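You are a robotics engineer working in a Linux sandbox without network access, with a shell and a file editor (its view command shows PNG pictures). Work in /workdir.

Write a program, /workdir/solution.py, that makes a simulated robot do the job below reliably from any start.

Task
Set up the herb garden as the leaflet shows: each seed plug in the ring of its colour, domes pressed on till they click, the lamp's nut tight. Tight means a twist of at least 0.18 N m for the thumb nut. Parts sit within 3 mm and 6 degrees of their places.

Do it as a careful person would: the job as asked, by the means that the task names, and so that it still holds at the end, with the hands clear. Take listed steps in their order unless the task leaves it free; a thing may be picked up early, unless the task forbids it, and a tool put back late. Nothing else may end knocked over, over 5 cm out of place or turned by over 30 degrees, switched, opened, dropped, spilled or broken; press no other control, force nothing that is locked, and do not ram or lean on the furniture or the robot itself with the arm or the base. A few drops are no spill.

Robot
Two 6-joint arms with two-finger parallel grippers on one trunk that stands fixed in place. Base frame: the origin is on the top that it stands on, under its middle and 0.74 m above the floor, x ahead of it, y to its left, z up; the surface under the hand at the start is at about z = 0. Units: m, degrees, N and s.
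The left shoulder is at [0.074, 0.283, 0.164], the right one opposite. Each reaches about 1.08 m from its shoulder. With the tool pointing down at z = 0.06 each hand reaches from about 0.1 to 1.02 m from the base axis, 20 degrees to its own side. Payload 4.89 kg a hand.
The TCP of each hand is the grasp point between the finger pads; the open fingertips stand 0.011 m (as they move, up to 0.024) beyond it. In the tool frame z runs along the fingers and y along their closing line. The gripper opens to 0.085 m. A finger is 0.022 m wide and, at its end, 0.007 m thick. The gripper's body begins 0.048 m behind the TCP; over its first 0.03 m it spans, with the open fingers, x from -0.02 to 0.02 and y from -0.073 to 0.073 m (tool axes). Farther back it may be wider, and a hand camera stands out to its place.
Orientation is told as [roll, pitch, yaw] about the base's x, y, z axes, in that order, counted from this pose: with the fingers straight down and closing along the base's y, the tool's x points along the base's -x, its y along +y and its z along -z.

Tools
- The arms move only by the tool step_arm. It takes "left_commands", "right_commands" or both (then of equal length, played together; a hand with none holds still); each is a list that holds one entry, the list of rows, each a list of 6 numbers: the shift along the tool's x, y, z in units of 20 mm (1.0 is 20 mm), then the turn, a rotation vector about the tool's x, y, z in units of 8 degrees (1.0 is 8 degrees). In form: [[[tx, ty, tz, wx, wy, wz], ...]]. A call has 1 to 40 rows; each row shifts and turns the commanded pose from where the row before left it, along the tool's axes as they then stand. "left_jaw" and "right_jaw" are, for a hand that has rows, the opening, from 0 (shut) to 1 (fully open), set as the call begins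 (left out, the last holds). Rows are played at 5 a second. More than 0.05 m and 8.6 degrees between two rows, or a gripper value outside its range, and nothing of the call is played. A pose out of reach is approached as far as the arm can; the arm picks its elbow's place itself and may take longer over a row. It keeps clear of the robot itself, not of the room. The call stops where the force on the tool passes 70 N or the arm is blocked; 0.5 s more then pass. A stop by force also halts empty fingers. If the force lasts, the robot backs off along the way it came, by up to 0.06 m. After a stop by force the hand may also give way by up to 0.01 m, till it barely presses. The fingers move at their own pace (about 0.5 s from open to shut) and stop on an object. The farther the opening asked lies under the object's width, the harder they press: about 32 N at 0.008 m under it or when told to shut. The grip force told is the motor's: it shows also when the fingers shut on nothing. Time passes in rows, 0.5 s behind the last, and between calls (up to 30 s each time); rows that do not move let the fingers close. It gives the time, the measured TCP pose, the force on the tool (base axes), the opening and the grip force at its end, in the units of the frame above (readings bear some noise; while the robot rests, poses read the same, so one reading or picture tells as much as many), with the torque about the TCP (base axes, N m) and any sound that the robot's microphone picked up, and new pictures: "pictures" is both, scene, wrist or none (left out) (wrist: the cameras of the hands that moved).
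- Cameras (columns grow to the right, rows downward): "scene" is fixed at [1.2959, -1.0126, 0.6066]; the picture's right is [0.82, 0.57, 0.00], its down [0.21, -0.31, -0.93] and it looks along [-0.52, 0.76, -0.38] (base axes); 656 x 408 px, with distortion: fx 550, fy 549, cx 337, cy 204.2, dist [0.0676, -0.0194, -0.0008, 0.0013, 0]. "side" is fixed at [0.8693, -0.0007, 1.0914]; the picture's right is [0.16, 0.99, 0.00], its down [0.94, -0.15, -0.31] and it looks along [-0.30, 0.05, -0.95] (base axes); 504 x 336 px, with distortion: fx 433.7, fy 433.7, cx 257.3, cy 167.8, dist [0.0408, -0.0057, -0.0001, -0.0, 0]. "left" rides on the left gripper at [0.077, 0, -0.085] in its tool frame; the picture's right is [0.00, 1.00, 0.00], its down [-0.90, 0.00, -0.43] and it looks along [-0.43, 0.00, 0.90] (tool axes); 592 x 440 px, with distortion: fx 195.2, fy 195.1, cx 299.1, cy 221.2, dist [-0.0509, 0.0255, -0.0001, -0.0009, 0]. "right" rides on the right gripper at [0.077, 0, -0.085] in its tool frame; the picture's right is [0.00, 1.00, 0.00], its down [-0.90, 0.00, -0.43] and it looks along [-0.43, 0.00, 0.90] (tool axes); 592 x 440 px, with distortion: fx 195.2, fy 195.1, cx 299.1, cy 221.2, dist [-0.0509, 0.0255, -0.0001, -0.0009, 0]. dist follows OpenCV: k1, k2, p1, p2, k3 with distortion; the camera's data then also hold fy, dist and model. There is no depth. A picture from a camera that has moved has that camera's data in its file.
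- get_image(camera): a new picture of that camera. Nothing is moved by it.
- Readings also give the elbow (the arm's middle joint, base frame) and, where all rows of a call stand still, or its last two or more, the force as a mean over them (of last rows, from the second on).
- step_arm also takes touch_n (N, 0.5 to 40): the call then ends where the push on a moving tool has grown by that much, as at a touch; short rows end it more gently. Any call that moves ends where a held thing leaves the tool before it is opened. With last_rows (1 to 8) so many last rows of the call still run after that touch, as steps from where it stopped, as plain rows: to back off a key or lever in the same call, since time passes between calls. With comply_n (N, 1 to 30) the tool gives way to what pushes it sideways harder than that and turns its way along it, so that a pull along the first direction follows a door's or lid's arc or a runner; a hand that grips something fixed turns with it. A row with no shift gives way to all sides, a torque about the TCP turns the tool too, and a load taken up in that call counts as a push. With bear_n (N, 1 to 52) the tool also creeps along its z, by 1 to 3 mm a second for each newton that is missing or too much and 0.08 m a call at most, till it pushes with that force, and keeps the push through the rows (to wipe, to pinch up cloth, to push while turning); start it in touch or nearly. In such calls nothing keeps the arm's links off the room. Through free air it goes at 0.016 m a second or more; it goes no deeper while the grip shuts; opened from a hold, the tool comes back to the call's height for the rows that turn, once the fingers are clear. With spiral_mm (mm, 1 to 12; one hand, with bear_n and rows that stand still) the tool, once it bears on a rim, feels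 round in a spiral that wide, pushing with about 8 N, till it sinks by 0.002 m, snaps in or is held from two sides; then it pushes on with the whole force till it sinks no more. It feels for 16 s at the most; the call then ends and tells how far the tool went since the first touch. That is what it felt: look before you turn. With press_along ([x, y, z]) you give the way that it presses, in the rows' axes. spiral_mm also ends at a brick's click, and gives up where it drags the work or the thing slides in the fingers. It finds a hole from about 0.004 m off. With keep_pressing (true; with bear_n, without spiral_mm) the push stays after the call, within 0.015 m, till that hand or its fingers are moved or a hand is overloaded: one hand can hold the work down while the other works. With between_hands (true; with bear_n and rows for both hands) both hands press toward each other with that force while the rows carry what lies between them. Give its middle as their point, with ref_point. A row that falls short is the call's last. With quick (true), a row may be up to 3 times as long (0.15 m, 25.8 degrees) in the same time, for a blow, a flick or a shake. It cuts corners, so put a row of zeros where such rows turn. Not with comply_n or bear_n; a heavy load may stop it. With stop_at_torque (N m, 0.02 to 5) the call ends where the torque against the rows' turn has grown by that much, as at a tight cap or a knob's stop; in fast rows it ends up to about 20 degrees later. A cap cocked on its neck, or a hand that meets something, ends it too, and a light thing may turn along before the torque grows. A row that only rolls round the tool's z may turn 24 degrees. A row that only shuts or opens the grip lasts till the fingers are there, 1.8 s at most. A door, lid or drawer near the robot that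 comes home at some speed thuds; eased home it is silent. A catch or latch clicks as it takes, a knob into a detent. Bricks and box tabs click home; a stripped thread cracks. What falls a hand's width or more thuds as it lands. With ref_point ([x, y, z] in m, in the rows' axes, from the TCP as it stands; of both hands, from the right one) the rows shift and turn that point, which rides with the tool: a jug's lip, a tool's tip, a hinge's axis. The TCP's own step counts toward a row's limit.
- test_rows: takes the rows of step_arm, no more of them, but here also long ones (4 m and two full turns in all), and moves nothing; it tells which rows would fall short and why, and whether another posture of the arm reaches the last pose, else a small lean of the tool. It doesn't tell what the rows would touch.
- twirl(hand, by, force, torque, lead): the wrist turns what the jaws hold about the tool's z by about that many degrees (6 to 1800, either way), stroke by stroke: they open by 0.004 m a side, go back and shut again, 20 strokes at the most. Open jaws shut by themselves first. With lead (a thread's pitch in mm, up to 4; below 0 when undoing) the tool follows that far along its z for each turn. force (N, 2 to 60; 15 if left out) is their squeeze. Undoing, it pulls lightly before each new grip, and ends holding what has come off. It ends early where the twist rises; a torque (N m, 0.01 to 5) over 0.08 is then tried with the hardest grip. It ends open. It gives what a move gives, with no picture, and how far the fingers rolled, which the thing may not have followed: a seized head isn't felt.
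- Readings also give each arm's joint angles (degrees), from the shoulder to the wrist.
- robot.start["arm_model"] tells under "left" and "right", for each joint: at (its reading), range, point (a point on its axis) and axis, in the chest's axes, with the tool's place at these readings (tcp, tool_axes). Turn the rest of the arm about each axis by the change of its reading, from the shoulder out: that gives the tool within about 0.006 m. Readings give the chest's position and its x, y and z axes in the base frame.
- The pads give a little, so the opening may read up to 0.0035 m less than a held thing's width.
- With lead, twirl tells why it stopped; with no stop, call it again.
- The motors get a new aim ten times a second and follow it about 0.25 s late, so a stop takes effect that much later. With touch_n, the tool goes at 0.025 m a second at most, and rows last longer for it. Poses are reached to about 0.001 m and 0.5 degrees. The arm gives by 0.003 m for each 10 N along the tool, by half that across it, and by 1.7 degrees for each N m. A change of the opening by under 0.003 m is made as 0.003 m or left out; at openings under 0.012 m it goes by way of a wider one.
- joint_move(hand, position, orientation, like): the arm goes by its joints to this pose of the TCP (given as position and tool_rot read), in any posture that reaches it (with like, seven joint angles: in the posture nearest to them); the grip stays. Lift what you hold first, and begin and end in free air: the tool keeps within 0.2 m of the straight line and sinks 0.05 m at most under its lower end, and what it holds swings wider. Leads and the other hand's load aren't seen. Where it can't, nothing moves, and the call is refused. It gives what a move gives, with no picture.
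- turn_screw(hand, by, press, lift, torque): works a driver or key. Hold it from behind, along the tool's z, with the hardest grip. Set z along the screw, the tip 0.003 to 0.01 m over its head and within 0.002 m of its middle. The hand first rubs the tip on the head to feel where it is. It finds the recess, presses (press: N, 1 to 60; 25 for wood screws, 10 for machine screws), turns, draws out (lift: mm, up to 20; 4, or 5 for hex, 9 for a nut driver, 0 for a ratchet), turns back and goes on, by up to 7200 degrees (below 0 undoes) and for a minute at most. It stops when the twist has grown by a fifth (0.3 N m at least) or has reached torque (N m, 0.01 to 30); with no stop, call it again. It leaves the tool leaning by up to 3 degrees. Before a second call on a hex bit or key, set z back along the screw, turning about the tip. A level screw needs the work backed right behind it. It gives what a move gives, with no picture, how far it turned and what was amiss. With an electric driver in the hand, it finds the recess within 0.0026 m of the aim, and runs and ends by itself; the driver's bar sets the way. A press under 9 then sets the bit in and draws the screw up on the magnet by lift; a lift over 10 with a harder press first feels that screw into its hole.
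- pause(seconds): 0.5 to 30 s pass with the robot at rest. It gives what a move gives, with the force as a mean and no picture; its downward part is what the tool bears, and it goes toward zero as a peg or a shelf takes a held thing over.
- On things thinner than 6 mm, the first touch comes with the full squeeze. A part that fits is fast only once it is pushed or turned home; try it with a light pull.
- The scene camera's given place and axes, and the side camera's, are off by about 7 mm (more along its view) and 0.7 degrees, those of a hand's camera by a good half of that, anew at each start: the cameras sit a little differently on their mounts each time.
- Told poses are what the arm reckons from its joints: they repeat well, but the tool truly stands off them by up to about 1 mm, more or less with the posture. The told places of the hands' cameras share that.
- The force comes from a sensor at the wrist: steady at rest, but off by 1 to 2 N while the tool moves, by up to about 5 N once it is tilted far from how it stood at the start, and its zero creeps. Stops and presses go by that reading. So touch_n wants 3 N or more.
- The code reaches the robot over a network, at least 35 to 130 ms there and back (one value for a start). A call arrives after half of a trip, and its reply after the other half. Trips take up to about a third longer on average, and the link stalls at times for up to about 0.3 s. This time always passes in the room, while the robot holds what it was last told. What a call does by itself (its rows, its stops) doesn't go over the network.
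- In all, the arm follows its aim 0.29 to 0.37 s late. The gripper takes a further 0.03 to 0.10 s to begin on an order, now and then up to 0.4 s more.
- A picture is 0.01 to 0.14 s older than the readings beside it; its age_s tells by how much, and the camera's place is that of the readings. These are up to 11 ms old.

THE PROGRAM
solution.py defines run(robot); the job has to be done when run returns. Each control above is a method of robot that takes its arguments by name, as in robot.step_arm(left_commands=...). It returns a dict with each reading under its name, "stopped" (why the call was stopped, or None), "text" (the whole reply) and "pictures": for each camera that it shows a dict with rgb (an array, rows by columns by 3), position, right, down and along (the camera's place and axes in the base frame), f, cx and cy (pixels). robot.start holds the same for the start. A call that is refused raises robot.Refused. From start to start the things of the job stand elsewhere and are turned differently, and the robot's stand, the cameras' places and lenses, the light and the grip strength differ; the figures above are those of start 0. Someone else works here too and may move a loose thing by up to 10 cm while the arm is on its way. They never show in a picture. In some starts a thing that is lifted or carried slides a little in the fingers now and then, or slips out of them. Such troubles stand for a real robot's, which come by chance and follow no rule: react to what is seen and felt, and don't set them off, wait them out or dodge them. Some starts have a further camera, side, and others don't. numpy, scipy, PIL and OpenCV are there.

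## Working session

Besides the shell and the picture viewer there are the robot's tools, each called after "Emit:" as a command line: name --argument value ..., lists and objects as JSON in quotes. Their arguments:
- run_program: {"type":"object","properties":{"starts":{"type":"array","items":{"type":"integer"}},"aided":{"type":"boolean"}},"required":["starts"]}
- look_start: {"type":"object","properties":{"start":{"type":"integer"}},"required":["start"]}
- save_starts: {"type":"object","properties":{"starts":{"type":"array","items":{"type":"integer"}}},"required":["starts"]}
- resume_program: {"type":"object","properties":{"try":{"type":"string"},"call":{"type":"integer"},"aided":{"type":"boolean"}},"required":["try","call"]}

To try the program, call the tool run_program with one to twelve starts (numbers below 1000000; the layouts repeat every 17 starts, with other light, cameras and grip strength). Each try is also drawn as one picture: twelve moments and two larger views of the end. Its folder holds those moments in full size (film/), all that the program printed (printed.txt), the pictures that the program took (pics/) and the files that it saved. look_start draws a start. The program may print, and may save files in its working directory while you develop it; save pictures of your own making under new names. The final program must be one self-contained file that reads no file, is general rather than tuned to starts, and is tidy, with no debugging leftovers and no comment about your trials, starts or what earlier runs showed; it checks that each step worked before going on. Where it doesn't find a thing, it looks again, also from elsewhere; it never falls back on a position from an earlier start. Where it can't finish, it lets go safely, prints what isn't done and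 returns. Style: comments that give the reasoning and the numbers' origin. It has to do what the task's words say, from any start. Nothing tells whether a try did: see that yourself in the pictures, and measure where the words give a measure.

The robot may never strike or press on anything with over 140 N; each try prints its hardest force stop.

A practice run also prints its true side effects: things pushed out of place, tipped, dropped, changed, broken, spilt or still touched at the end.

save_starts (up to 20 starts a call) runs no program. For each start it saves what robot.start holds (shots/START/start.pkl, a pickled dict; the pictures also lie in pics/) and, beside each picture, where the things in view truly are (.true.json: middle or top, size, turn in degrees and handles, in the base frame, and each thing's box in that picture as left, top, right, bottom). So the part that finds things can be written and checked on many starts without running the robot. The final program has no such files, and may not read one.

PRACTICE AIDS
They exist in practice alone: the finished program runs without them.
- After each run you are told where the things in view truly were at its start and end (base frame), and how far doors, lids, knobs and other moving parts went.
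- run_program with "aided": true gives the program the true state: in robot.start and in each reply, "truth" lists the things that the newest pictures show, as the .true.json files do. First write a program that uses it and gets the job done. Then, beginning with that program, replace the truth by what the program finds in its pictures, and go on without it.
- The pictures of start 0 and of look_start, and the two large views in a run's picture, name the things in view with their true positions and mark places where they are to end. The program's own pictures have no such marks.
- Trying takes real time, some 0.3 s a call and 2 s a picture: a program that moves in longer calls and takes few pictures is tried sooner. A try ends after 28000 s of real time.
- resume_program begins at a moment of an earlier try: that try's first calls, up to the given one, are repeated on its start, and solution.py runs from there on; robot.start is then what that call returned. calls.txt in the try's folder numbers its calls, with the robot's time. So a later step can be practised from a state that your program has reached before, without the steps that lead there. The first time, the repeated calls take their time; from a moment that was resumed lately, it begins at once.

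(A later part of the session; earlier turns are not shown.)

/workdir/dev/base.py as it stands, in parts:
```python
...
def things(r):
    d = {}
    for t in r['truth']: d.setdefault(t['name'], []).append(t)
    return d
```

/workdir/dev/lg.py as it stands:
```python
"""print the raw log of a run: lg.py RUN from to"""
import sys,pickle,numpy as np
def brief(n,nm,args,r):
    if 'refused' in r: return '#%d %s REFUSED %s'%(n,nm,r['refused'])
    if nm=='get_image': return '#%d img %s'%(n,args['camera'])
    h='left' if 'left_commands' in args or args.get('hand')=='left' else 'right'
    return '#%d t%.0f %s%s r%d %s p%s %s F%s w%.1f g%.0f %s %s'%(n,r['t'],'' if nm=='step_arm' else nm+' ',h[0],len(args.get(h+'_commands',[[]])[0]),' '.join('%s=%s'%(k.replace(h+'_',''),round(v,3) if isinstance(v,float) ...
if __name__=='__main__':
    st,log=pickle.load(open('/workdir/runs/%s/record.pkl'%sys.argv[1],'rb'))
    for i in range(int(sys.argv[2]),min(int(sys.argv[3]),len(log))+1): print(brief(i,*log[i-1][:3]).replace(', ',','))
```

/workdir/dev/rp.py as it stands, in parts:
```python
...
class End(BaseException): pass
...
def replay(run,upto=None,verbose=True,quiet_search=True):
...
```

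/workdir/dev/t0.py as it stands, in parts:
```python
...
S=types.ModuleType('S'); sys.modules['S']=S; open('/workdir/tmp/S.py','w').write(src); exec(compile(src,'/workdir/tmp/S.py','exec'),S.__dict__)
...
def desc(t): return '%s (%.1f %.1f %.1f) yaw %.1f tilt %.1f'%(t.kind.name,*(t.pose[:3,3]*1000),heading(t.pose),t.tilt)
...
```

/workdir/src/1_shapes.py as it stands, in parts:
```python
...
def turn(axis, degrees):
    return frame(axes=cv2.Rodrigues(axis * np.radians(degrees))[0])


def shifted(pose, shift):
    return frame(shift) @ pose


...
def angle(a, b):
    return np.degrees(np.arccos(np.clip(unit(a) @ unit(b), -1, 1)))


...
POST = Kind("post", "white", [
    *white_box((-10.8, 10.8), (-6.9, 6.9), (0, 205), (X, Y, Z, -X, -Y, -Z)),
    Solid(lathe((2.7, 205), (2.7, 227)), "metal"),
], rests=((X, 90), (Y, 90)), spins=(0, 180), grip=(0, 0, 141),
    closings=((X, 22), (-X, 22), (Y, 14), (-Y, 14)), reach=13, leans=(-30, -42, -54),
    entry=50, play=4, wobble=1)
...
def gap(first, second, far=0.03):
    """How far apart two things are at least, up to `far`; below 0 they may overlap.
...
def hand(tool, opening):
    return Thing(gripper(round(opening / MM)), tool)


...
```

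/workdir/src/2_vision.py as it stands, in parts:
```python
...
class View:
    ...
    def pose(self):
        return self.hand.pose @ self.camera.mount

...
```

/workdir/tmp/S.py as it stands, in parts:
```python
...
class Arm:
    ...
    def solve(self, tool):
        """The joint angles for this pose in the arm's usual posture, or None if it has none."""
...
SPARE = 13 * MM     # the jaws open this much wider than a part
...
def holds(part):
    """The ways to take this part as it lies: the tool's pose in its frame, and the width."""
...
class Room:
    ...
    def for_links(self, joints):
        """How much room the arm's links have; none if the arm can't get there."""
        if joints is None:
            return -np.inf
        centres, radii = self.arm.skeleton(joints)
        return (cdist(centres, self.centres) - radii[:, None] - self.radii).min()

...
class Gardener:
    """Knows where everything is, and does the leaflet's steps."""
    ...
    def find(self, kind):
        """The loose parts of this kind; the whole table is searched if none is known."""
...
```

Emit:
run_program --starts '[0,1,2,3,4,5,12,13]' --aided true

```text
start 0: the program ran to its end; ended at 897 s after 316 calls; force stops 0; side effects: none; picture: runs/013_start0/film.png
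truly, at the start (base frame, m): herb tank middle [0.515, -0.074, 0.038], turned 7.0 degrees; planting deck middle [0.44, -0.315, 0.016], turned 90.0 degrees; net basket middle [0.537, -0.405, 0.035], turned 90.0 degrees; basil seed plug middle [0.636, 0.336, 0.04], turned 89.0 degrees; net basket middle [0.537, -0.315, 0.035], turned 90.0 degrees; chive seed plug middle [0.634, 0.201, 0.04], turned 89.0 degrees; net basket middle [0.537, -0.225, 0.035], turned 90.0 degrees; catnip seed plug middle [0.635, 0.268, 0.04], turned 89.0 degrees; lamp post middle [0.566, 0.303, 0.022], turned 179.0 degrees; grow lamp middle [0.465, 0.305, 0.019], turned 89.0 degrees; clear dome middle [0.613, -0.405, 0.023], turned 90.0 degrees; clear dome middle [0.613, -0.315, 0.023], turned 90.0 degrees; clear dome middle [0.613, -0.225, 0.023], turned 90.0 degrees; thumb nut middle [0.638, 0.401, 0.013], turned 89.0 degrees; herb garden tray middle [0.515, -0.315, 0.008], turned 90.0 degrees; herb garden tray middle [0.544, 0.303, 0.009], turned 89.0 degrees
truly, at the end (base frame, m): herb tank middle [0.515, -0.074, 0.038], turned 7.0 degrees; planting deck middle [0.517, -0.085, 0.079], turned 7.0 degrees; net basket middle [0.438, -0.088, 0.074], turned 129.0 degrees; basil seed plug middle [0.438, -0.088, 0.083], turned 51.0 degrees; net basket middle [0.517, -0.079, 0.074], turned 114.0 degrees; chive seed plug middle [0.516, -0.079, 0.083], turned 63.0 degrees; net basket middle [0.596, -0.07, 0.074], turned 95.0 degrees; catnip seed plug middle [0.597, -0.07, 0.083], turned 49.0 degrees; lamp post middle [0.509, -0.021, 0.139], turned 7.0 degrees; grow lamp middle [0.513, -0.053, 0.228], turned 6.0 degrees; clear dome middle [0.596, -0.07, 0.116], turned 127.0 degrees; clear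 dome middle [0.438, -0.088, 0.116], turned 111.0 degrees; clear dome middle [0.517, -0.079, 0.116], turned 107.0 degrees; thumb nut middle [0.509, -0.022, 0.246], turned 42.0 degrees; herb garden leaflet middle [0.226, -0.101, 0.133], turned 96.0 degrees; herb garden tray middle [0.515, -0.315, 0.008], turned 90.0 degrees
Done: deck.
Done: green basket.
Done: purple basket.
Done: orange basket.
Done: green plug.
Done: purple plug.
Done: orange plug.
   # 196 ['heard: snap']
Done: green dome.
   # 218 ['heard: snap']
Done: purple dome.
   # 241 ['heard: snap']
Done: orange dome.
Done: post.
Done: lamp.
Done: thumb nut.
The herb garden is set up.
calls 316 cpu 92 wall 1785

start 1: the program ran to its end; ended at 876 s after 314 calls; force stops 0; side effects: none; picture: runs/013_start1/film.png
truly, at the start (base frame, m): herb tank middle [0.528, -0.111, 0.038], turned 166.0 degrees; planting deck middle [0.448, -0.425, 0.016], turned 96.0 degrees; net basket middle [0.554, -0.504, 0.035], turned 96.0 degrees; basil seed plug middle [0.629, 0.232, 0.04], turned 91.0 degrees; net basket middle [0.545, -0.415, 0.035], turned 96.0 degrees; chive seed plug middle [0.631, 0.097, 0.04], turned 91.0 degrees; net basket middle [0.535, -0.326, 0.035], turned 96.0 degrees; catnip seed plug middle [0.63, 0.164, 0.04], turned 91.0 degrees; lamp post middle [0.56, 0.197, 0.022], turned -179.0 degrees; grow lamp middle [0.459, 0.196, 0.019], turned 91.0 degrees; clear dome middle [0.63, -0.496, 0.023], turned 96.0 degrees; clear dome middle [0.62, -0.407, 0.023], turned 96.0 degrees; clear dome middle [0.61, -0.318, 0.023], turned 96.0 degrees; thumb nut middle [0.629, 0.297, 0.013], turned 91.0 degrees; herb garden tray middle [0.523, -0.417, 0.008], turned 96.0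 degrees; herb garden tray middle [0.538, 0.196, 0.009], turned 91.0 degrees
truly, at the end (base frame, m): herb tank middle [0.528, -0.111, 0.038], turned 166.0 degrees; planting deck middle [0.531, -0.1, 0.079], turned 166.0 degrees; net basket middle [0.53, -0.107, 0.074], turned 147.0 degrees; basil seed plug middle [0.608, -0.126, 0.083], turned 60.0 degrees; net basket middle [0.608, -0.126, 0.074], turned 125.0 degrees; chive seed plug middle [0.53, -0.107, 0.083], turned 73.0 degrees; net basket middle [0.452, -0.087, 0.074], turned 129.0 degrees; catnip seed plug middle [0.452, -0.087, 0.083], turned 67.0 degrees; lamp post middle [0.515, -0.163, 0.139], turned -14.0 degrees; grow lamp middle [0.524, -0.132, 0.228], turned 164.0 degrees; clear dome middle [0.53, -0.107, 0.116], turned 139.0 degrees; clear dome middle [0.608, -0.126, 0.116], turned 128.0 degrees; clear dome middle [0.452, -0.087, 0.116], turned 122.0 degrees; thumb nut middle [0.515, -0.162, 0.246], turned 30.0 degrees; herb garden tray middle [0.523, -0.417, 0.008], turned 96.0 degrees; green shorts middle [0.286, -0.712, 0.036], its own corners (two of the hem, then the upper outer ends) [[0.246, -0.76, 0.005], [0.356, -0.74, 0.005], [0.373, -0.763, 0.03], [0.243, -0.803, 0.009]], the middle of its top edge [0.371, -0.72, 0.049], 19% lying open
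Done: deck.
Done: green basket.
Done: purple basket.
Done: orange basket.
Done: green plug.
Done: purple plug.
Done: orange plug.
   # 197 ['heard: snap']
Done: green dome.
   # 218 ['heard: snap']
Done: purple dome.
   # 239 ['heard: snap']
Done: orange dome.
Done: post.
Done: lamp.
Done: thumb nut.
The herb garden is set up.
calls 314 cpu 90 wall 1699

start 2: the program ran to its end; ended at 545 s after 230 calls; force stops 0; side effects: none; picture: runs/013_start2/film.png
truly, at the start (base frame, m): herb tank middle [0.463, -0.093, 0.038], turned -33.0 degrees; planting deck middle [0.386, -0.408, 0.016], turned 89.0 degrees; net basket middle [0.481, -0.5, 0.035], turned 89.0 degrees; basil seed plug middle [0.568, 0.238, 0.04], turned 87.0 degrees; net basket middle [0.483, -0.41, 0.035], turned 89.0 degrees; chive seed plug middle [0.56, 0.103, 0.04], turned 87.0 degrees; net basket middle [0.486, -0.321, 0.035], turned 89.0 degrees; catnip seed plug middle [0.564, 0.17, 0.04], turned 87.0 degrees; lamp post middle [0.496, 0.207, 0.022], turned 177.0 degrees; grow lamp middle [0.396, 0.213, 0.019], turned 87.0 degrees; clear dome middle [0.557, -0.502, 0.023], turned 89.0 degrees; clear dome middle [0.559, -0.412, 0.023], turned 89.0 degrees; clear dome middle [0.562, -0.323, 0.023], turned 89.0 degrees; thumb nut middle [0.572, 0.303, 0.013], turned 87.0 degrees; herb garden tray middle [0.461, -0.41, 0.008], turned 89.0 degrees; herb garden tray middle [0.474, 0.208, 0.009], turned 87.0 degrees
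truly, at the end (base frame, m): herb tank middle [0.463, -0.093, 0.038], turned -33.0 degrees; planting deck middle [0.458, -0.103, 0.079], turned -33.0 degrees; net basket middle [0.529, -0.141, 0.074], turned 129.0 degrees; basil seed plug middle [0.394, -0.055, 0.083], turned 53.0 degrees; net basket middle [0.461, -0.098, 0.074], turned 117.0 degrees; chive seed plug middle [0.461, -0.097, 0.083], turned 68.0 degrees; net basket middle [0.394, -0.055, 0.074], turned 131.0 degrees; catnip seed plug middle [0.529, -0.142, 0.083], turned 55.0 degrees; lamp post middle [0.496, 0.207, 0.022], turned 177.0 degrees; grow lamp middle [0.396, 0.213, 0.019], turned 87.0 degrees; clear dome middle [0.529, -0.141, 0.116], turned 121.0 degrees; clear dome middle [0.394, -0.055, 0.116], turned 136.0 degrees; clear dome middle [0.461, -0.098, 0.116], turned 115.0 degrees; thumb nut middle [0.572, 0.303, 0.013], turned 87.0 degrees; herb garden tray middle [0.461, -0.41, 0.008], turned 89.0 degrees; herb garden tray middle [0.474, 0.208, 0.009], turned 87.0 degrees
Done: deck.
The green basket has to be tried again: the basket was not where it had been seen.
Done: green basket.
Done: purple basket.
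Done: orange basket.
Done: green plug.
Done: purple plug.
Done: orange plug.
   # 187 ['heard: snap']
Done: green dome.
   # 206 ['heard: snap']
Done: purple dome.
   # 226 ['heard: snap']
Done: orange dome.
The post has to be tried again: the post can't be taken as it lies.
The post has to be tried again: the post can't be taken as it lies.
The post has to be tried again: the post can't be taken as it lies.
Gave up: the post could not be fitted.
Not done: post, lamp, thumb nut.
calls 230 cpu 99 wall 1066

start 3: the program ran to its end; ended at 593 s after 259 calls; force stops 0; side effects: none; picture: runs/013_start3/film.png
truly, at the start (base frame, m): herb tank middle [0.512, -0.121, 0.038], turned 90.0 degrees; planting deck middle [0.435, -0.431, 0.016], turned 92.0 degrees; net basket middle [0.535, -0.517, 0.035], turned 92.0 degrees; basil seed plug middle [0.618, 0.244, 0.04], turned 89.0 degrees; net basket middle [0.532, -0.428, 0.035], turned 92.0 degrees; chive seed plug middle [0.615, 0.109, 0.04], turned 89.0 degrees; net basket middle [0.529, -0.338, 0.035], turned 92.0 degrees; catnip seed plug middle [0.616, 0.176, 0.04], turned 89.0 degrees; lamp post middle [0.547, 0.211, 0.022], turned 179.0 degrees; grow lamp middle [0.447, 0.212, 0.019], turned 89.0 degrees; clear dome middle [0.611, -0.515, 0.023], turned 92.0 degrees; clear dome middle [0.608, -0.425, 0.023], turned 92.0 degrees; clear dome middle [0.605, -0.336, 0.023], turned 92.0 degrees; thumb nut middle [0.619, 0.309, 0.013], turned 89.0 degrees; herb garden tray middle [0.51, -0.428, 0.008], turned 92.0 degrees; herb garden tray middle [0.525, 0.211, 0.009], turned 89.0 degrees
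truly, at the end (base frame, m): herb tank middle [0.512, -0.121, 0.038], turned 90.0 degrees; planting deck middle [0.524, -0.121, 0.079], turned 90.0 degrees; net basket middle [0.52, -0.041, 0.074], turned 152.0 degrees; basil seed plug middle [0.519, -0.201, 0.083], turned 41.0 degrees; net basket middle [0.518, -0.201, 0.074], turned 123.0 degrees; chive seed plug middle [0.519, -0.121, 0.083], turned 57.0 degrees; net basket middle [0.519, -0.121, 0.074], turned 119.0 degrees; catnip seed plug middle [0.52, -0.041, 0.083], turned 71.0 degrees; lamp post middle [0.547, 0.211, 0.022], turned 179.0 degrees; grow lamp middle [0.447, 0.212, 0.019], turned 89.0 degrees; clear dome middle [0.52, -0.041, 0.116], turned 134.0 degrees; clear dome middle [0.518, -0.201, 0.116], turned 117.0 degrees; clear dome middle [0.519, -0.121, 0.116], turned 121.0 degrees; thumb nut middle [0.619, 0.309, 0.013], turned 89.0 degrees; herb garden leaflet middle [0.221, -0.137, 0.133], turned 82.0 degrees; herb garden tray middle [0.51, -0.428, 0.008], turned 92.0 degrees
Done: deck.
Done: green basket.
Done: purple basket.
Done: orange basket.
Done: green plug.
Done: purple plug.
Done: orange plug.
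   # 199 ['heard: snap']
Done: green dome.
   # 220 ['heard: snap']
Done: purple dome.
   # 243 ['heard: snap']
Done: orange dome.
The post has to be tried again: the post can't be taken as it lies.
The post has to be tried again: the post can't be taken as it lies.
The post has to be tried again: the post can't be taken as it lies.
Gave up: the post could not be fitted.
Not done: post, lamp, thumb nut.
calls 259 cpu 74 wall 1102

start 4: the program ran to its end; ended at 847 s after 294 calls; force stops 0; side effects: none; picture: runs/013_start4/film.png
truly, at the start (base frame, m): herb tank middle [0.532, -0.114, 0.038], turned -158.0 degrees; planting deck middle [0.453, -0.406, 0.016], turned 83.0 degrees; net basket middle [0.538, -0.507, 0.035], turned 83.0 degrees; basil seed plug middle [0.634, 0.264, 0.04], turned 88.0 degrees; net basket middle [0.55, -0.418, 0.035], turned 83.0 degrees; chive seed plug middle [0.628, 0.129, 0.04], turned 88.0 degrees; net basket middle [0.561, -0.33, 0.035], turned 83.0 degrees; catnip seed plug middle [0.631, 0.196, 0.04], turned 88.0 degrees; lamp post middle [0.562, 0.232, 0.022], turned 178.0 degrees; grow lamp middle [0.462, 0.236, 0.019], turned 88.0 degrees; clear dome middle [0.614, -0.517, 0.023], turned 83.0 degrees; clear dome middle [0.625, -0.428, 0.023], turned 83.0 degrees; clear dome middle [0.636, -0.339, 0.023], turned 83.0 degrees; thumb nut middle [0.636, 0.329, 0.013], turned 88.0 degrees; herb garden tray middle [0.54, 0.233, 0.009], turned 88.0 degrees; herb garden tray middle [0.528, -0.416, 0.008], turned 83.0 degrees
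truly, at the end (base frame, m): herb tank middle [0.532, -0.114, 0.038], turned -158.0 degrees; planting deck middle [0.528, -0.103, 0.079], turned -158.0 degrees; net basket middle [0.531, -0.108, 0.074], turned 134.0 degrees; basil seed plug middle [0.605, -0.079, 0.083], turned 51.0 degrees; net basket middle [0.605, -0.078, 0.074], turned 122.0 degrees; chive seed plug middle [0.531, -0.108, 0.083], turned 65.0 degrees; net basket middle [0.457, -0.139, 0.074], turned 96.0 degrees; catnip seed plug middle [0.458, -0.139, 0.083], turned 49.0 degrees; lamp post middle [0.553, -0.164, 0.139], turned 22.0 degrees; grow lamp middle [0.54, -0.133, 0.228], turned -158.0 degrees; clear dome middle [0.457, -0.139, 0.116], turned 129.0 degrees; clear dome middle [0.605, -0.078, 0.116], turned 120.0 degrees; clear dome middle [0.531, -0.108, 0.116], turned 101.0 degrees; thumb nut middle [0.552, -0.162, 0.246], turned 33.0 degrees; herb garden tray middle [0.528, -0.416, 0.008], turned 83.0 degrees; green shorts middle [0.286, -0.712, 0.036], its own corners (two of the hem, then the upper outer ends) [[0.246, -0.76, 0.005], [0.356, -0.741, 0.005], [0.373, -0.763, 0.03], [0.243, -0.803, 0.009]], the middle of its top edge [0.371, -0.72, 0.049], 19% lying open
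Done: deck.
Done: green basket.
Done: purple basket.
Done: orange basket.
Done: green plug.
Done: purple plug.
Done: orange plug.
   # 186 ['heard: snap']
Done: green dome.
   # 207 ['heard: snap']
Done: purple dome.
   # 226 ['heard: snap']
Done: orange dome.
Done: post.
Done: lamp.
Done: thumb nut.
The herb garden is set up.
calls 294 cpu 87 wall 1708

start 5: the program ran to its end; ended at 885 s after 318 calls; force stops 0; side effects: none; picture: runs/013_start5/film.png
truly, at the start (base frame, m): herb tank middle [0.518, -0.142, 0.038], turned 7.0 degrees; planting deck middle [0.433, -0.432, 0.016], turned 92.0 degrees; net basket middle [0.533, -0.519, 0.035], turned 92.0 degrees; basil seed plug middle [0.634, 0.262, 0.04], turned 90.0 degrees; net basket middle [0.53, -0.429, 0.035], turned 92.0 degrees; chive seed plug middle [0.635, 0.127, 0.04], turned 90.0 degrees; net basket middle [0.527, -0.34, 0.035], turned 92.0 degrees; catnip seed plug middle [0.634, 0.194, 0.04], turned 90.0 degrees; lamp post middle [0.564, 0.227, 0.022], turned -180.0 degrees; grow lamp middle [0.464, 0.227, 0.019], turned 90.0 degrees; clear dome middle [0.609, -0.516, 0.023], turned 92.0 degrees; clear dome middle [0.606, -0.427, 0.023], turned 92.0 degrees; clear dome middle [0.603, -0.337, 0.023], turned 92.0 degrees; thumb nut middle [0.634, 0.327, 0.013], turned 90.0 degrees; herb garden tray middle [0.542, 0.227, 0.009], turned 90.0 degrees; herb garden tray middle [0.508, -0.43, 0.008], turned 92.0 degrees
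truly, at the end (base frame, m): herb tank middle [0.518, -0.142, 0.038], turned 7.0 degrees; planting deck middle [0.52, -0.153, 0.079], turned 7.0 degrees; net basket middle [0.599, -0.136, 0.074], turned 138.0 degrees; basil seed plug middle [0.44, -0.157, 0.083], turned 51.0 degrees; net basket middle [0.44, -0.157, 0.074], turned 126.0 degrees; chive seed plug middle [0.52, -0.146, 0.083], turned 56.0 degrees; net basket middle [0.519, -0.147, 0.074], turned 113.0 degrees; catnip seed plug middle [0.599, -0.136, 0.083], turned 64.0 degrees; lamp post middle [0.511, -0.088, 0.139], turned 7.0 degrees; grow lamp middle [0.515, -0.12, 0.228], turned 6.0 degrees; clear dome middle [0.599, -0.136, 0.116], turned 126.0 degrees; clear dome middle [0.44, -0.157, 0.116], turned 126.0 degrees; clear dome middle [0.519, -0.147, 0.116], turned 102.0 degrees; thumb nut middle [0.511, -0.089, 0.246], turned 34.0 degrees; herb garden leaflet middle [0.207, -0.143, 0.133], turned 96.0 degrees; herb garden tray middle [0.508, -0.43, 0.008], turned 92.0 degrees
Done: deck.
Done: green basket.
Done: purple basket.
Done: orange basket.
Done: green plug.
Done: purple plug.
Done: orange plug.
   # 191 ['heard: snap']
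Done: green dome.
   # 210 ['heard: snap']
Done: purple dome.
   # 233 ['heard: snap']
Done: orange dome.
Done: post.
The lamp has to be tried again: the lamp does not look as it should.
Done: lamp.
Done: thumb nut.
The herb garden is set up.
calls 318 cpu 84 wall 1702

start 12: the program ran to its end; ended at 608 s after 263 calls; force stops 0; side effects: none; picture: runs/013_start12/film.png
truly, at the start (base frame, m): herb tank middle [0.482, -0.095, 0.038], turned 12.0 degrees; planting deck middle [0.391, -0.354, 0.016], turned 87.0 degrees; net basket middle [0.483, -0.448, 0.035], turned 87.0 degrees; basil seed plug middle [0.571, 0.278, 0.04], turned 96.0 degrees; net basket middle [0.488, -0.358, 0.035], turned 87.0 degrees; chive seed plug middle [0.586, 0.143, 0.04], turned 96.0 degrees; net basket middle [0.492, -0.269, 0.035], turned 87.0 degrees; catnip seed plug middle [0.579, 0.21, 0.04], turned 96.0 degrees; lamp post middle [0.505, 0.236, 0.022], turned -174.0 degrees; grow lamp middle [0.406, 0.225, 0.019], turned 96.0 degrees; clear dome middle [0.559, -0.452, 0.023], turned 87.0 degrees; clear dome middle [0.564, -0.362, 0.023], turned 87.0 degrees; clear dome middle [0.568, -0.273, 0.023], turned 87.0 degrees; thumb nut middle [0.565, 0.342, 0.013], turned 96.0 degrees; herb garden tray middle [0.484, 0.233, 0.009], turned 96.0 degrees; herb garden tray middle [0.466, -0.357, 0.008], turned 87.0 degrees
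truly, at the end (base frame, m): herb tank middle [0.482, -0.095, 0.038], turned 12.0 degrees; planting deck middle [0.484, -0.107, 0.079], turned 12.0 degrees; net basket middle [0.562, -0.085, 0.074], turned 158.0 degrees; basil seed plug middle [0.406, -0.117, 0.083], turned 49.0 degrees; net basket middle [0.484, -0.101, 0.074], turned 71.0 degrees; chive seed plug middle [0.484, -0.101, 0.083], turned 76.0 degrees; net basket middle [0.405, -0.117, 0.074], turned 111.0 degrees; catnip seed plug middle [0.563, -0.085, 0.083], turned 60.0 degrees; lamp post middle [0.505, 0.236, 0.022], turned -174.0 degrees; grow lamp middle [0.406, 0.225, 0.019], turned 96.0 degrees; clear dome middle [0.562, -0.085, 0.116], turned 130.0 degrees; clear dome middle [0.484, -0.101, 0.116], turned 116.0 degrees; clear dome middle [0.405, -0.117, 0.116], turned 116.0 degrees; thumb nut middle [0.565, 0.342, 0.013], turned 96.0 degrees; herb garden leaflet middle [0.16, -0.067, 0.133], turned 89.0 degrees; herb garden tray middle [0.466, -0.357, 0.008], turned 87.0 degrees
Looking from elsewhere: the right arm can't get there.
Looking from elsewhere: the right arm can't get there.
Done: deck.
Done: green basket.
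Done: purple basket.
Done: orange basket.
Done: green plug.
Done: purple plug.
Done: orange plug.
   # 204 ['heard: snap']
Done: green dome.
   # 225 ['heard: snap']
Done: purple dome.
   # 246 ['heard: snap']
Done: orange dome.
The post has to be tried again: the post can't be taken as it lies.
The post has to be tried again: the post can't be taken as it lies.
The post has to be tried again: the post can't be taken as it lies.
Gave up: the post could not be fitted.
Not done: post, lamp, thumb nut.
calls 263 cpu 74 wall 1141

start 13: the program ran to its end; ended at 873 s after 308 calls; force stops 0; side effects: none; picture: runs/013_start13/film.png
truly, at the start (base frame, m): herb tank middle [0.5, -0.055, 0.038], turned -36.0 degrees; planting deck middle [0.396, -0.374, 0.016], turned 92.0 degrees; net basket middle [0.496, -0.461, 0.035], turned 92.0 degrees; basil seed plug middle [0.56, 0.314, 0.04], turned 93.0 degrees; net basket middle [0.493, -0.371, 0.035], turned 92.0 degrees; chive seed plug middle [0.566, 0.179, 0.04], turned 93.0 degrees; net basket middle [0.491, -0.282, 0.035], turned 92.0 degrees; catnip seed plug middle [0.563, 0.246, 0.04], turned 93.0 degrees; lamp post middle [0.491, 0.276, 0.022], turned -177.0 degrees; grow lamp middle [0.391, 0.271, 0.019], turned 93.0 degrees; clear dome middle [0.572, -0.458, 0.023], turned 92.0 degrees; clear dome middle [0.569, -0.369, 0.023], turned 92.0 degrees; clear dome middle [0.566, -0.279, 0.023], turned 92.0 degrees; thumb nut middle [0.557, 0.379, 0.013], turned 93.0 degrees; herb garden tray middle [0.469, 0.275, 0.009], turned 93.0 degrees; herb garden tray middle [0.471, -0.372, 0.008], turned 92.0 degrees
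truly, at the end (base frame, m): herb tank middle [0.5, -0.055, 0.038], turned -36.0 degrees; planting deck middle [0.494, -0.064, 0.079], turned -36.0 degrees; net basket middle [0.563, -0.107, 0.074], turned 73.0 degrees; basil seed plug middle [0.434, -0.013, 0.083], turned 64.0 degrees; net basket middle [0.434, -0.012, 0.074], turned 130.0 degrees; chive seed plug middle [0.499, -0.06, 0.083], turned 55.0 degrees; net basket middle [0.498, -0.059, 0.074], turned 113.0 degrees; catnip seed plug middle [0.564, -0.106, 0.083], turned 57.0 degrees; lamp post middle [0.532, -0.011, 0.139], turned -36.0 degrees; grow lamp middle [0.512, -0.037, 0.228], turned -37.0 degrees; clear dome middle [0.563, -0.107, 0.116], turned 130.0 degrees; clear dome middle [0.434, -0.012, 0.116], turned 132.0 degrees; clear dome middle [0.498, -0.059, 0.116], turned 114.0 degrees; thumb nut middle [0.531, -0.012, 0.246], turned 32.0 degrees; herb garden tray middle [0.469, 0.275, 0.009], turned 93.0 degrees; herb garden tray middle [0.471, -0.372, 0.008], turned 92.0 degrees
Done: deck.
Done: green basket.
Done: purple basket.
Done: orange basket.
Done: green plug.
Done: purple plug.
Done: orange plug.
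   # 190 ['heard: snap']
Done: green dome.
   # 210 ['heard: snap']
Done: purple dome.
   # 229 ['heard: snap']
Done: orange dome.
Done: post.
Done: lamp.
Done: thumb nut.
The herb garden is set up.
calls 308 cpu 94 wall 1734
```

View /workdir/runs/013_start0/film.png

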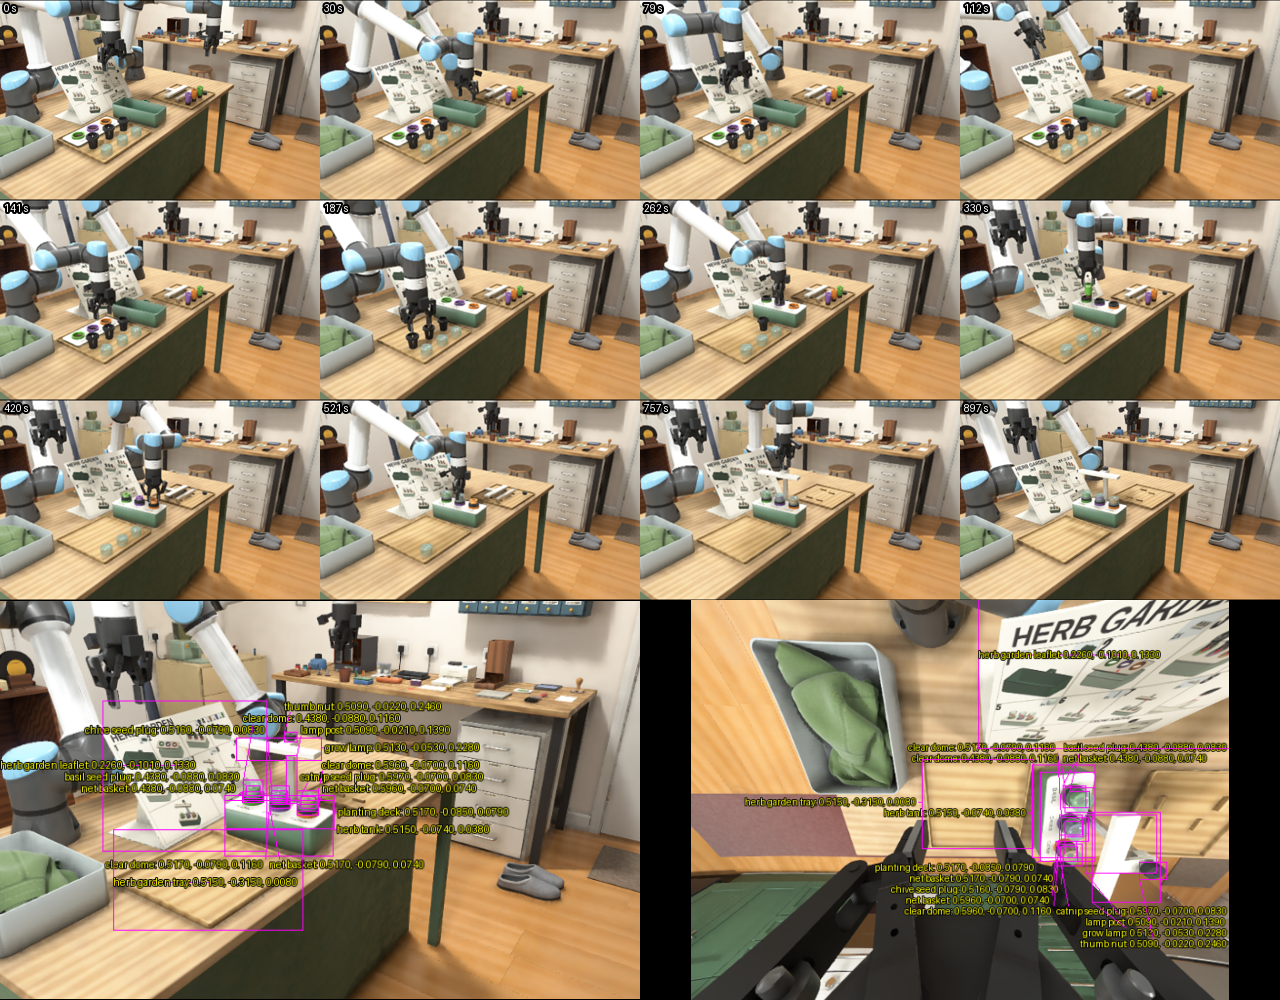

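```bash
cd /workdir/dev; python3 lg.py 013_start0 244 316 | cut -c1-220; cat sl.py
```

```text
#244 img right
#245 t573 r r26  p[350.1,-399.3,380.7] [-0.3,0.4,-0.1] F[0.0,0.1,0.7] w61.2 g0  
#246 t580 l r31 jaw=0.412 p[566.5,403.1,127.0] [0.3,35.6,88.8] F[0.4,0.1,-3.2] w34.7 g0  
#247 img left
#248 t583 l r9  p[565.6,341.3,61.8] [0.3,36.6,88.7] F[0.2,0.3,-3.2] w34.7 g0  
#249 img left
#250 t584 l r3  p[565.5,341.2,61.9] [-0.3,36.3,88.9] F[0.5,0.5,-3.0] w34.7 g0  
#251 t587 l r11 touch_n=4 p[565.3,341.0,34.4] [-0.2,36.3,88.9] F[0.6,0.6,-2.1] w34.7 g0  
#252 t589 l r4 jaw=0.0 p[565.3,341.0,34.4] [-0.3,36.3,88.9] F[0.6,0.4,-1.9] w22.0 g32  
#253 t598 l r40  p[508.3,2.1,250.4] [-5.2,-53.5,-76.9] F[1.2,0.3,-5.2] w22.0 g32  
#254 t599 l r4  p[507.5,-5.6,250.7] [-0.1,-54.1,-83.5] F[1.1,0.3,-5.3] w22.0 g32  
#255 img left
#256 t602 l r5  p[506.6,-5.4,231.1] [-0.2,-54.1,-83.4] F[1.5,-0.4,-5.0] w22.0 g32  
#257 img left
#258 t604 l r3  p[506.6,-5.4,231.1] [-0.2,-54.1,-83.4] F[1.2,-0.5,-5.1] w22.0 g32  
#259 t609 l r25 touch_n=4 p[507.0,-5.9,176.2] [-0.2,-54.1,-83.4] F[1.5,0.2,-3.7] w22.0 g32 stopped in row 24 (left hand): the force on the tool changed 
#260 t610 l r3 bear_n=6 p[506.7,-6.1,176.2] [-0.1,-54.1,-83.3] F[2.7,0.2,8.4] w22.0 g32  
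#261 t613 l r3 jaw=0.412 p[506.7,-6.1,176.1] [0.0,-54.1,-83.3] F[1.4,0.1,-4.0] w35.3 g0  
#262 t617 l r19  p[508.2,-19.4,297.1] [-0.2,0.1,-83.1] F[0.4,-0.1,-0.5] w35.3 g0  
#263 img left
#264 t623 l r26 jaw=0.515 p[536.6,304.7,128.1] [0.4,0.3,-1.2] F[0.2,0.1,-0.2] w43.9 g0  
#265 img left
#266 t626 l r9  p[460.8,305.3,61.3] [0.2,-1.3,-1.2] F[-0.2,0.0,-0.6] w43.9 g0  
#267 img left
#268 t628 l r3  p[461.5,304.9,58.8] [0.0,0.0,-1.2] F[0.4,0.4,0.4] w43.9 g0  
#269 t629 l r3  p[461.6,305.0,58.9] [0.0,-0.1,-1.2] F[0.3,0.5,0.2] w43.9 g0  
#270 t630 l r3  p[461.4,305.0,58.0] [0.0,-0.1,-1.2] F[0.1,0.1,0.1] w43.9 g0  
#271 t633 l r10 touch_n=4 p[461.7,304.8,32.9] [0.0,0.0,-1.2] F[0.5,-0.1,-0.7] w43.9 g0  
#272 t635 l r4 jaw=0.0 p[461.6,304.9,33.2] [0.2,0.1,-1.2] F[0.7,0.3,0.0] w30.8 g32  
#273 t642 l r29  p[522.7,-124.1,308.4] [-0.3,0.3,-83.1] F[0.2,0.3,-1.3] w30.8 g31  
#274 img left
#275 t645 l r7  p[512.8,-47.0,289.1] [0.3,-2.3,-83.3] F[0.4,0.0,-1.4] w30.8 g32  
#276 img left
#277 t647 l r3  p[512.0,-47.5,287.8] [-0.2,-2.5,-83.2] F[0.7,0.4,-1.1] w30.8 g32  
#278 t648 l r3  p[511.8,-47.4,288.1] [0.0,-2.7,-83.6] F[0.2,-0.1,-1.5] w30.8 g31  
#279 t653 l r20 touch_n=4 p[512.3,-48.0,242.4] [0.0,-2.6,-83.6] F[-0.1,-0.1,0.4] w30.8 g32 stopped in row 20 (left hand): the force on the tool changed 
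#280 t654 l r3 bear_n=6 p[512.5,-48.0,242.3] [0.0,-2.5,-83.6] F[-0.1,-0.1,5.8] w30.8 g32  
#281 t656 l r3 jaw=0.515 p[512.4,-48.0,242.4] [0.0,-2.6,-83.6] F[0.2,0.1,-0.4] w43.6 g0  
#282 t658 l r6  p[512.3,-50.6,288.8] [0.0,-0.1,-83.6] F[0.6,0.4,-0.5] w43.6 g0  
#283 img left
#284 t667 l r31 jaw=0.494 p[711.5,422.0,115.1] [-0.1,0.1,15.2] F[-0.1,0.3,-0.2] w43.6 g0  
#285 img left
#286 t670 l r9  p[637.1,402.1,49.8] [-0.1,0.1,15.2] F[0.2,0.7,0.4] w43.6 g0  
#287 img left
#288 t671 l r3  p[637.1,402.1,50.9] [-0.1,0.1,15.2] F[-0.1,0.7,-0.1] w43.6 g0  
#289 t673 l r8 touch_n=4 p[636.6,401.5,32.5] [-0.1,0.1,15.2] F[0.0,0.3,-0.6] w43.6 g0  
#290 t675 l r4 jaw=0.0 p[636.6,401.5,32.7] [-0.1,0.1,15.2] F[-0.2,0.7,0.0] w28.1 g32  
#291 t682 l r30  p[579.0,-52.4,308.5] [0.0,0.1,-23.6] F[0.4,0.4,-0.6] w28.1 g32  
#292 img left
#293 t685 l r7  p[507.9,-21.3,288.7] [0.0,0.1,-23.6] F[0.3,0.3,0.0] w28.1 g32  
#294 img left
#295 t687 l r3  p[508.0,-21.4,288.8] [0.0,0.1,-23.6] F[0.2,0.1,-0.3] w28.1 g32  
#296 t689 l r10 touch_n=4 p[508.4,-21.2,269.8] [0.1,0.1,-23.6] F[0.2,0.8,0.5] w28.1 g32 stopped in row 10 (left hand): the force on the tool changed 
#297 t691 l r3 bear_n=6 p[508.1,-21.3,269.7] [0.2,0.0,-23.6] F[-0.1,0.9,6.0] w28.1 g31  
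#298 t757 twirl l r0 by=1800 force=15 lead=1.0 torque=0.252 p[508.9,-20.2,268.7] [-0.5,0.0,177.0] F[-0.3,0.3,-0.5] w42.5 g0  ['fingers rolled: 1060.0']
#299 t819 twirl l r0 by=1800 force=15 lead=1.0 torque=0.252 p[509.0,-20.5,268.3] [0.5,0.1,177.4] F[0.2,0.1,-0.8] w42.8 g0  ['fingers rolled: 900.0']
#300 t853 twirl l r0 by=1800 force=15 lead=1.0 torque=0.252 p[508.6,-19.7,268.3] [-0.2,-0.4,-52.8] F[0.3,0.2,-0.3] w43.6 g0 the twist at the wrist rose to the torque asked for ['fingers rolled: 200.0']
#301 t855 l r6  p[509.6,-22.7,308.1] [-0.2,0.1,-52.8] F[0.0,0.7,-0.9] w43.6 g0  
#302 img left
#303 t861 l r24  p[352.3,450.8,380.7] [0.1,0.3,-0.2] F[0.5,0.2,-0.2] w43.6 g0  
#304 t866 r r22  p[401.0,-179.5,419.9] [0.2,0.4,90.1] F[0.4,0.0,0.0] w61.2 g0  
#305 img right
#306 t871 r r18 jaw=0.588 p[154.3,-29.4,311.2] [-29.6,-0.1,89.8] F[0.0,2.1,0.3] w50.0 g0  
#307 t875 r r17 touch_n=4 p[190.8,-31.2,246.6] [-29.8,0.4,89.8] F[-0.1,1.7,0.7] w50.0 g0  
#308 t878 r r4 jaw=0.0 p[190.7,-31.2,246.7] [-29.8,0.4,89.8] F[-0.7,1.4,0.6] w2.9 g28  
#309 t879 r r5  p[191.7,-31.0,266.0] [-29.7,0.2,89.8] F[0.3,1.9,-2.7] w2.9 g28  
#310 t882 r r8  p[182.2,-104.9,266.4] [-29.8,0.0,95.9] F[0.5,2.1,-2.1] w2.9 g28  
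#311 t884 r r7  p[182.2,-105.1,247.0] [-30.1,0.2,95.9] F[-0.2,2.0,0.2] w2.9 g28  
#312 t886 r r3 jaw=0.588 p[182.0,-104.8,245.9] [-29.9,0.0,96.2] F[0.5,1.8,0.4] w50.4 g0  
#313 t887 r r4  p[145.3,-109.4,310.8] [-30.0,0.0,96.2] F[0.9,1.8,-0.5] w50.8 g0  
#314 t891 r r17  p[401.2,-180.3,419.3] [0.2,-0.1,90.1] F[0.1,0.6,0.1] w50.4 g0  
#315 img right
#316 t897 r r22  p[349.8,-350.6,379.6] [0.0,0.2,0.0] F[-0.8,1.0,0.4] w50.4 g0  
"""in-hand motion by truth: sl.py RUN..."""
from t0 import *
def tool(r,h): return frame(r[h+'_position'],Rotation.from_euler('xyz',r[h+'_tool_rot'],degrees=True).as_matrix())@DOWN
for run in sys.argv[1:]:
    st,log=pickle.load(open(f'/workdir/runs/{run}/record.pkl','rb')); last=st; truth=[]; held=None; print(run)
    for i,(nm,a,r,_) in enumerate(log):
        if 'refused' in r: continue
        if nm!='get_image':
            h='left' if 'left_commands' in a or a.get('hand')=='left' else 'right'
            on=r[h+'_finger_force']>8 and r[h+'_width']>.005
            if on and not held and truth:
                T=tool(r,h); c=min([t for t in truth if 'tray' not in t['name']],key=lambda t:np.linalg.norm(np.array(t['centre'])-T[:3,3])+(0 if 'post' not in t['name'] else -.02))
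                held=(h,c['name'],relative(T,frame(c['centre']))[:3,3]); line_='#%d %s g%.0f:'%(i+1,c['name'],r[h+'_finger_force'])
            elif held and held[0]==h and not on:
                print('  ',line_[:230],'LOST' if r[h+'_width']<.005 or 'left the tool' in (r['stopped'] or '') else ''); held=None
            last=r
        else:
            truth=r.get('truth',[])
            if held:
                T=tool(last,held[0]); C=[t for t in truth if t['name']==held[1]]
                if C:
                    c=min(C,key=lambda t:np.linalg.norm(np.array(t['centre'])-T[:3,3])); d=relative(T,frame(c['centre']))[:3,3]-held[2]
                    line_+=' [%d %d %d t%s]'%(*np.round(d*1000),c.get('tilt'))
```

```bash
cd /workdir/dev; cat > q2.py <<'E'
from rp import *
run=sys.argv[1]
pick0=S.Gardener.pick
def pick(self,kind,seat):
    if kind is POST:
        pickle.dump(([(t.kind.name,t.pose) for t in self.fixed],[(t.kind.name,t.pose) for t in self.loose],{k:(t.kind.name,t.pose) for k,t in self.built.items()},self.right.parking,self.left.parking),open('../tmp/state_%s.pkl'%run,'wb'))
        print([desc(t) for t in self.fixed+self.loose],desc(self.built['tank']))
        part=self.find(kind)[0]
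        for arm in (self.right,self.left):
            room=self.room(arm,part)
            def why(tool,op):
                j=arm.solve(tool); j2=arm.solve(shifted(tool,.07*Z))
                if j is None or j2 is None: return 'noIK'
                g=[gap(hand(tool,op),t,.03) for t in room.things]; k=np.argmin(g)
                return 'L%d/%d g%d(%s) j%s'%(room.for_links(j)*1000,room.for_links(j2)*1000,g[k]*1000,room.things[k].kind.name,j.round().astype(int).tolist())
            for hold,w in holds(part):
                t=part.pose@hold; print(arm.side,'tilt %d'%angle(t[:3,2],-Z),'pick',why(t,w+SPARE))
                for spin in kind.spins: print('      seat',spin,why(shifted(seat,.004*Z)@turn(Z,spin)@hold,w+SPARE))
        raise End('x')
    return pick0(self,kind,seat)
S.Gardener.pick=pick
replay(run,verbose=False)
E
for s in 2 3 12; do (python3 q2.py 013_start$s > ../tmp/o$s.txt 2>&1 &) ; done; python3 sl.py 013_start{0,1,2,3,4,5,12,13} | cut -c1-150 | grep -v "\[-\?[01] -\?[01] -\?[01] t[0-2]\] \[-\?[01] -\?[01] -\?[01] t[0-2]\] *$"; sleep 75; for s in 2 3 12; do grep -v Done ../tmp/o$s.txt; done; nproc
```

```text
013_start0
   #229 clear dome g32: [0 0 -3 t0] [0 1 -3 t0] 
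   #272 grow lamp g32: [0 0 1 t3] [0 0 1 t1] 
   #290 thumb nut g32: [1 0 -2 t0] [0 1 -2 t0] 
013_start1
   #72 net basket g34: [1 -1 1 t0] [0 -2 0 t1] 
   #91 net basket g33: [0 -2 0 t0] [-1 -1 1 t1] 
   #270 grow lamp g34: [0 -2 0 t0] [0 -1 0 t4] 
013_start2
013_start3
013_start4
   #263 grow lamp g36: [0 0 0 t0] [0 0 0 t3] 
013_start5
   #181 clear dome g34: [0 2 0 t0] [0 1 0 t1] 
   #244 lamp post g34: [0 -2 0 t0] [0 -3 0 t1] 
013_start12
   #63 planting deck g30: [0 2 0 t0] [0 1 0 t0] 
   #119 net basket g30: [0 2 1 t1] [0 2 0 t1] 
   #158 chive seed plug g18: [1 1 3 t0] [1 1 3 t0] 
   #215 clear dome g30: [1 2 0 t0] [1 2 0 t10] 
013_start13
   #57 planting deck g37: [0 -1 3 t4] [0 -1 2 t1] 
   #262 grow lamp g38: [-1 0 1 t0] [-1 0 1 t3] 
2
```

```bash
cd /workdir/dev; sleep 60; for s in 2 3 12; do grep -v Done ../tmp/o$s.txt; done; pgrep -f q2.py
```

```text
['leaflet (345.0 8.1 0.0) yaw 90.0 tilt 0.0', 'lamp (414.7 212.9 2.7) yaw 88.6 tilt 0.2', 'post (543.6 96.5 22.1) yaw 178.6 tilt 90.4', 'nut (618.9 307.8 4.4) yaw 0.6 tilt 0.0'] tank (524.0 -120.4 0.0) yaw 89.8 tilt 0.0
right tilt 60 pick noIK
      seat 0 L47/111 g30(leaflet) j[29, -2, 130, 155, 104, 26]
      seat 180 L104/110 g30(leaflet) j[17, 18, 91, 80, 82, -165]
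right tilt 48 pick noIK
      seat 0 L-8/57 g30(leaflet) j[32, 1, 137, 174, 111, 25]
      seat 180 L82/88 g30(leaflet) j[16, 25, 83, 67, 79, -168]
right tilt 36 pick noIK
      seat 0 L-41/2 g26(leaflet) j[36, 8, 141, 197, 118, 23]
      seat 180 L58/65 g30(leaflet) j[15, 33, 75, 55, 78, -171]
left tilt 60 pick L43/43 g0(lamp) j[-21, 27, 123, 117, 36, 50]
      seat 0 L67/128 g30(leaflet) j[51, 22, 99, 141, 113, 46]
      seat 180 L76/78 g30(leaflet) j[36, 39, 60, 74, 73, -148]
left tilt 48 pick L46/52 g1(lamp) j[-17, 23, 124, 128, 45, 63]
      seat 0 L11/74 g30(leaflet) j[54, 23, 104, 155, 123, 46]
      seat 180 L44/45 g30(leaflet) j[34, 46, 50, 59, 68, -154]
left tilt 36 pick L50/59 g3(lamp) j[-13, 20, 125, 135, 55, 73]
      seat 0 L-39/17 g26(leaflet) j[57, 28, 107, 172, 133, 42]
      seat 180 L7/2 g30(leaflet) j[32, 54, 37, 42, 65, -160]
x
Looking from elsewhere: the right arm can't get there.
Looking from elsewhere: the right arm can't get there.
['leaflet (259.5 -0.0 0.0) yaw 89.8 tilt 0.0', 'lamp (373.8 222.1 2.7) yaw 96.0 tilt 0.2', 'post (516.5 123.5 21.7) yaw -174.1 tilt 90.5', 'nut (564.0 342.6 4.7) yaw 0.6 tilt 0.1'] tank (484.3 -105.0 0.0) yaw 11.8 tilt 0.0
right tilt 60 pick noIK
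      seat 0 L73/80 g30(leaflet) j[41, 22, 89, 95, 116, 122]
      seat 180 L52/59 g30(leaflet) j[15, 7, 114, 122, 60, -87]
right tilt 48 pick noIK
      seat 0 L66/74 g30(leaflet) j[44, 27, 83, 85, 124, 130]
      seat 180 L42/49 g30(leaflet) j[9, 7, 117, 122, 48, -93]
right tilt 36 pick noIK
      seat 0 L55/63 g30(leaflet) j[47, 33, 77, 72, 132, 140]
      seat 180 L33/40 g30(leaflet) j[5, 9, 120, 120, 37, -101]
left tilt 60 pick L-22/-22 g0(lamp) j[-27, 22, 134, 123, 36, 51]
      seat 0 L69/79 g30(leaflet) j[26, 10, 115, 144, 67, -48]
      seat 180 L40/44 g30(leaflet) j[43, 35, 66, 76, 107, 148]
left tilt 48 pick L-21/-21 g1(lamp) j[-23, 17, 135, 133, 44, 65]
      seat 0 L59/71 g30(leaflet) j[21, 10, 122, 159, 56, -49]
      seat 180 L18/20 g30(leaflet) j[45, 43, 54, 61, 112, 154]
left tilt 36 pick L-15/-15 g3(lamp) j[-18, 14, 135, 139, 54, 75]
      seat 0 L44/59 g30(leaflet) j[17, 14, 128, 176, 45, -47]
      seat 180 L-6/-7 g30(leaflet) j[46, 53, 41, 44, 115, 160]
x
5330
```

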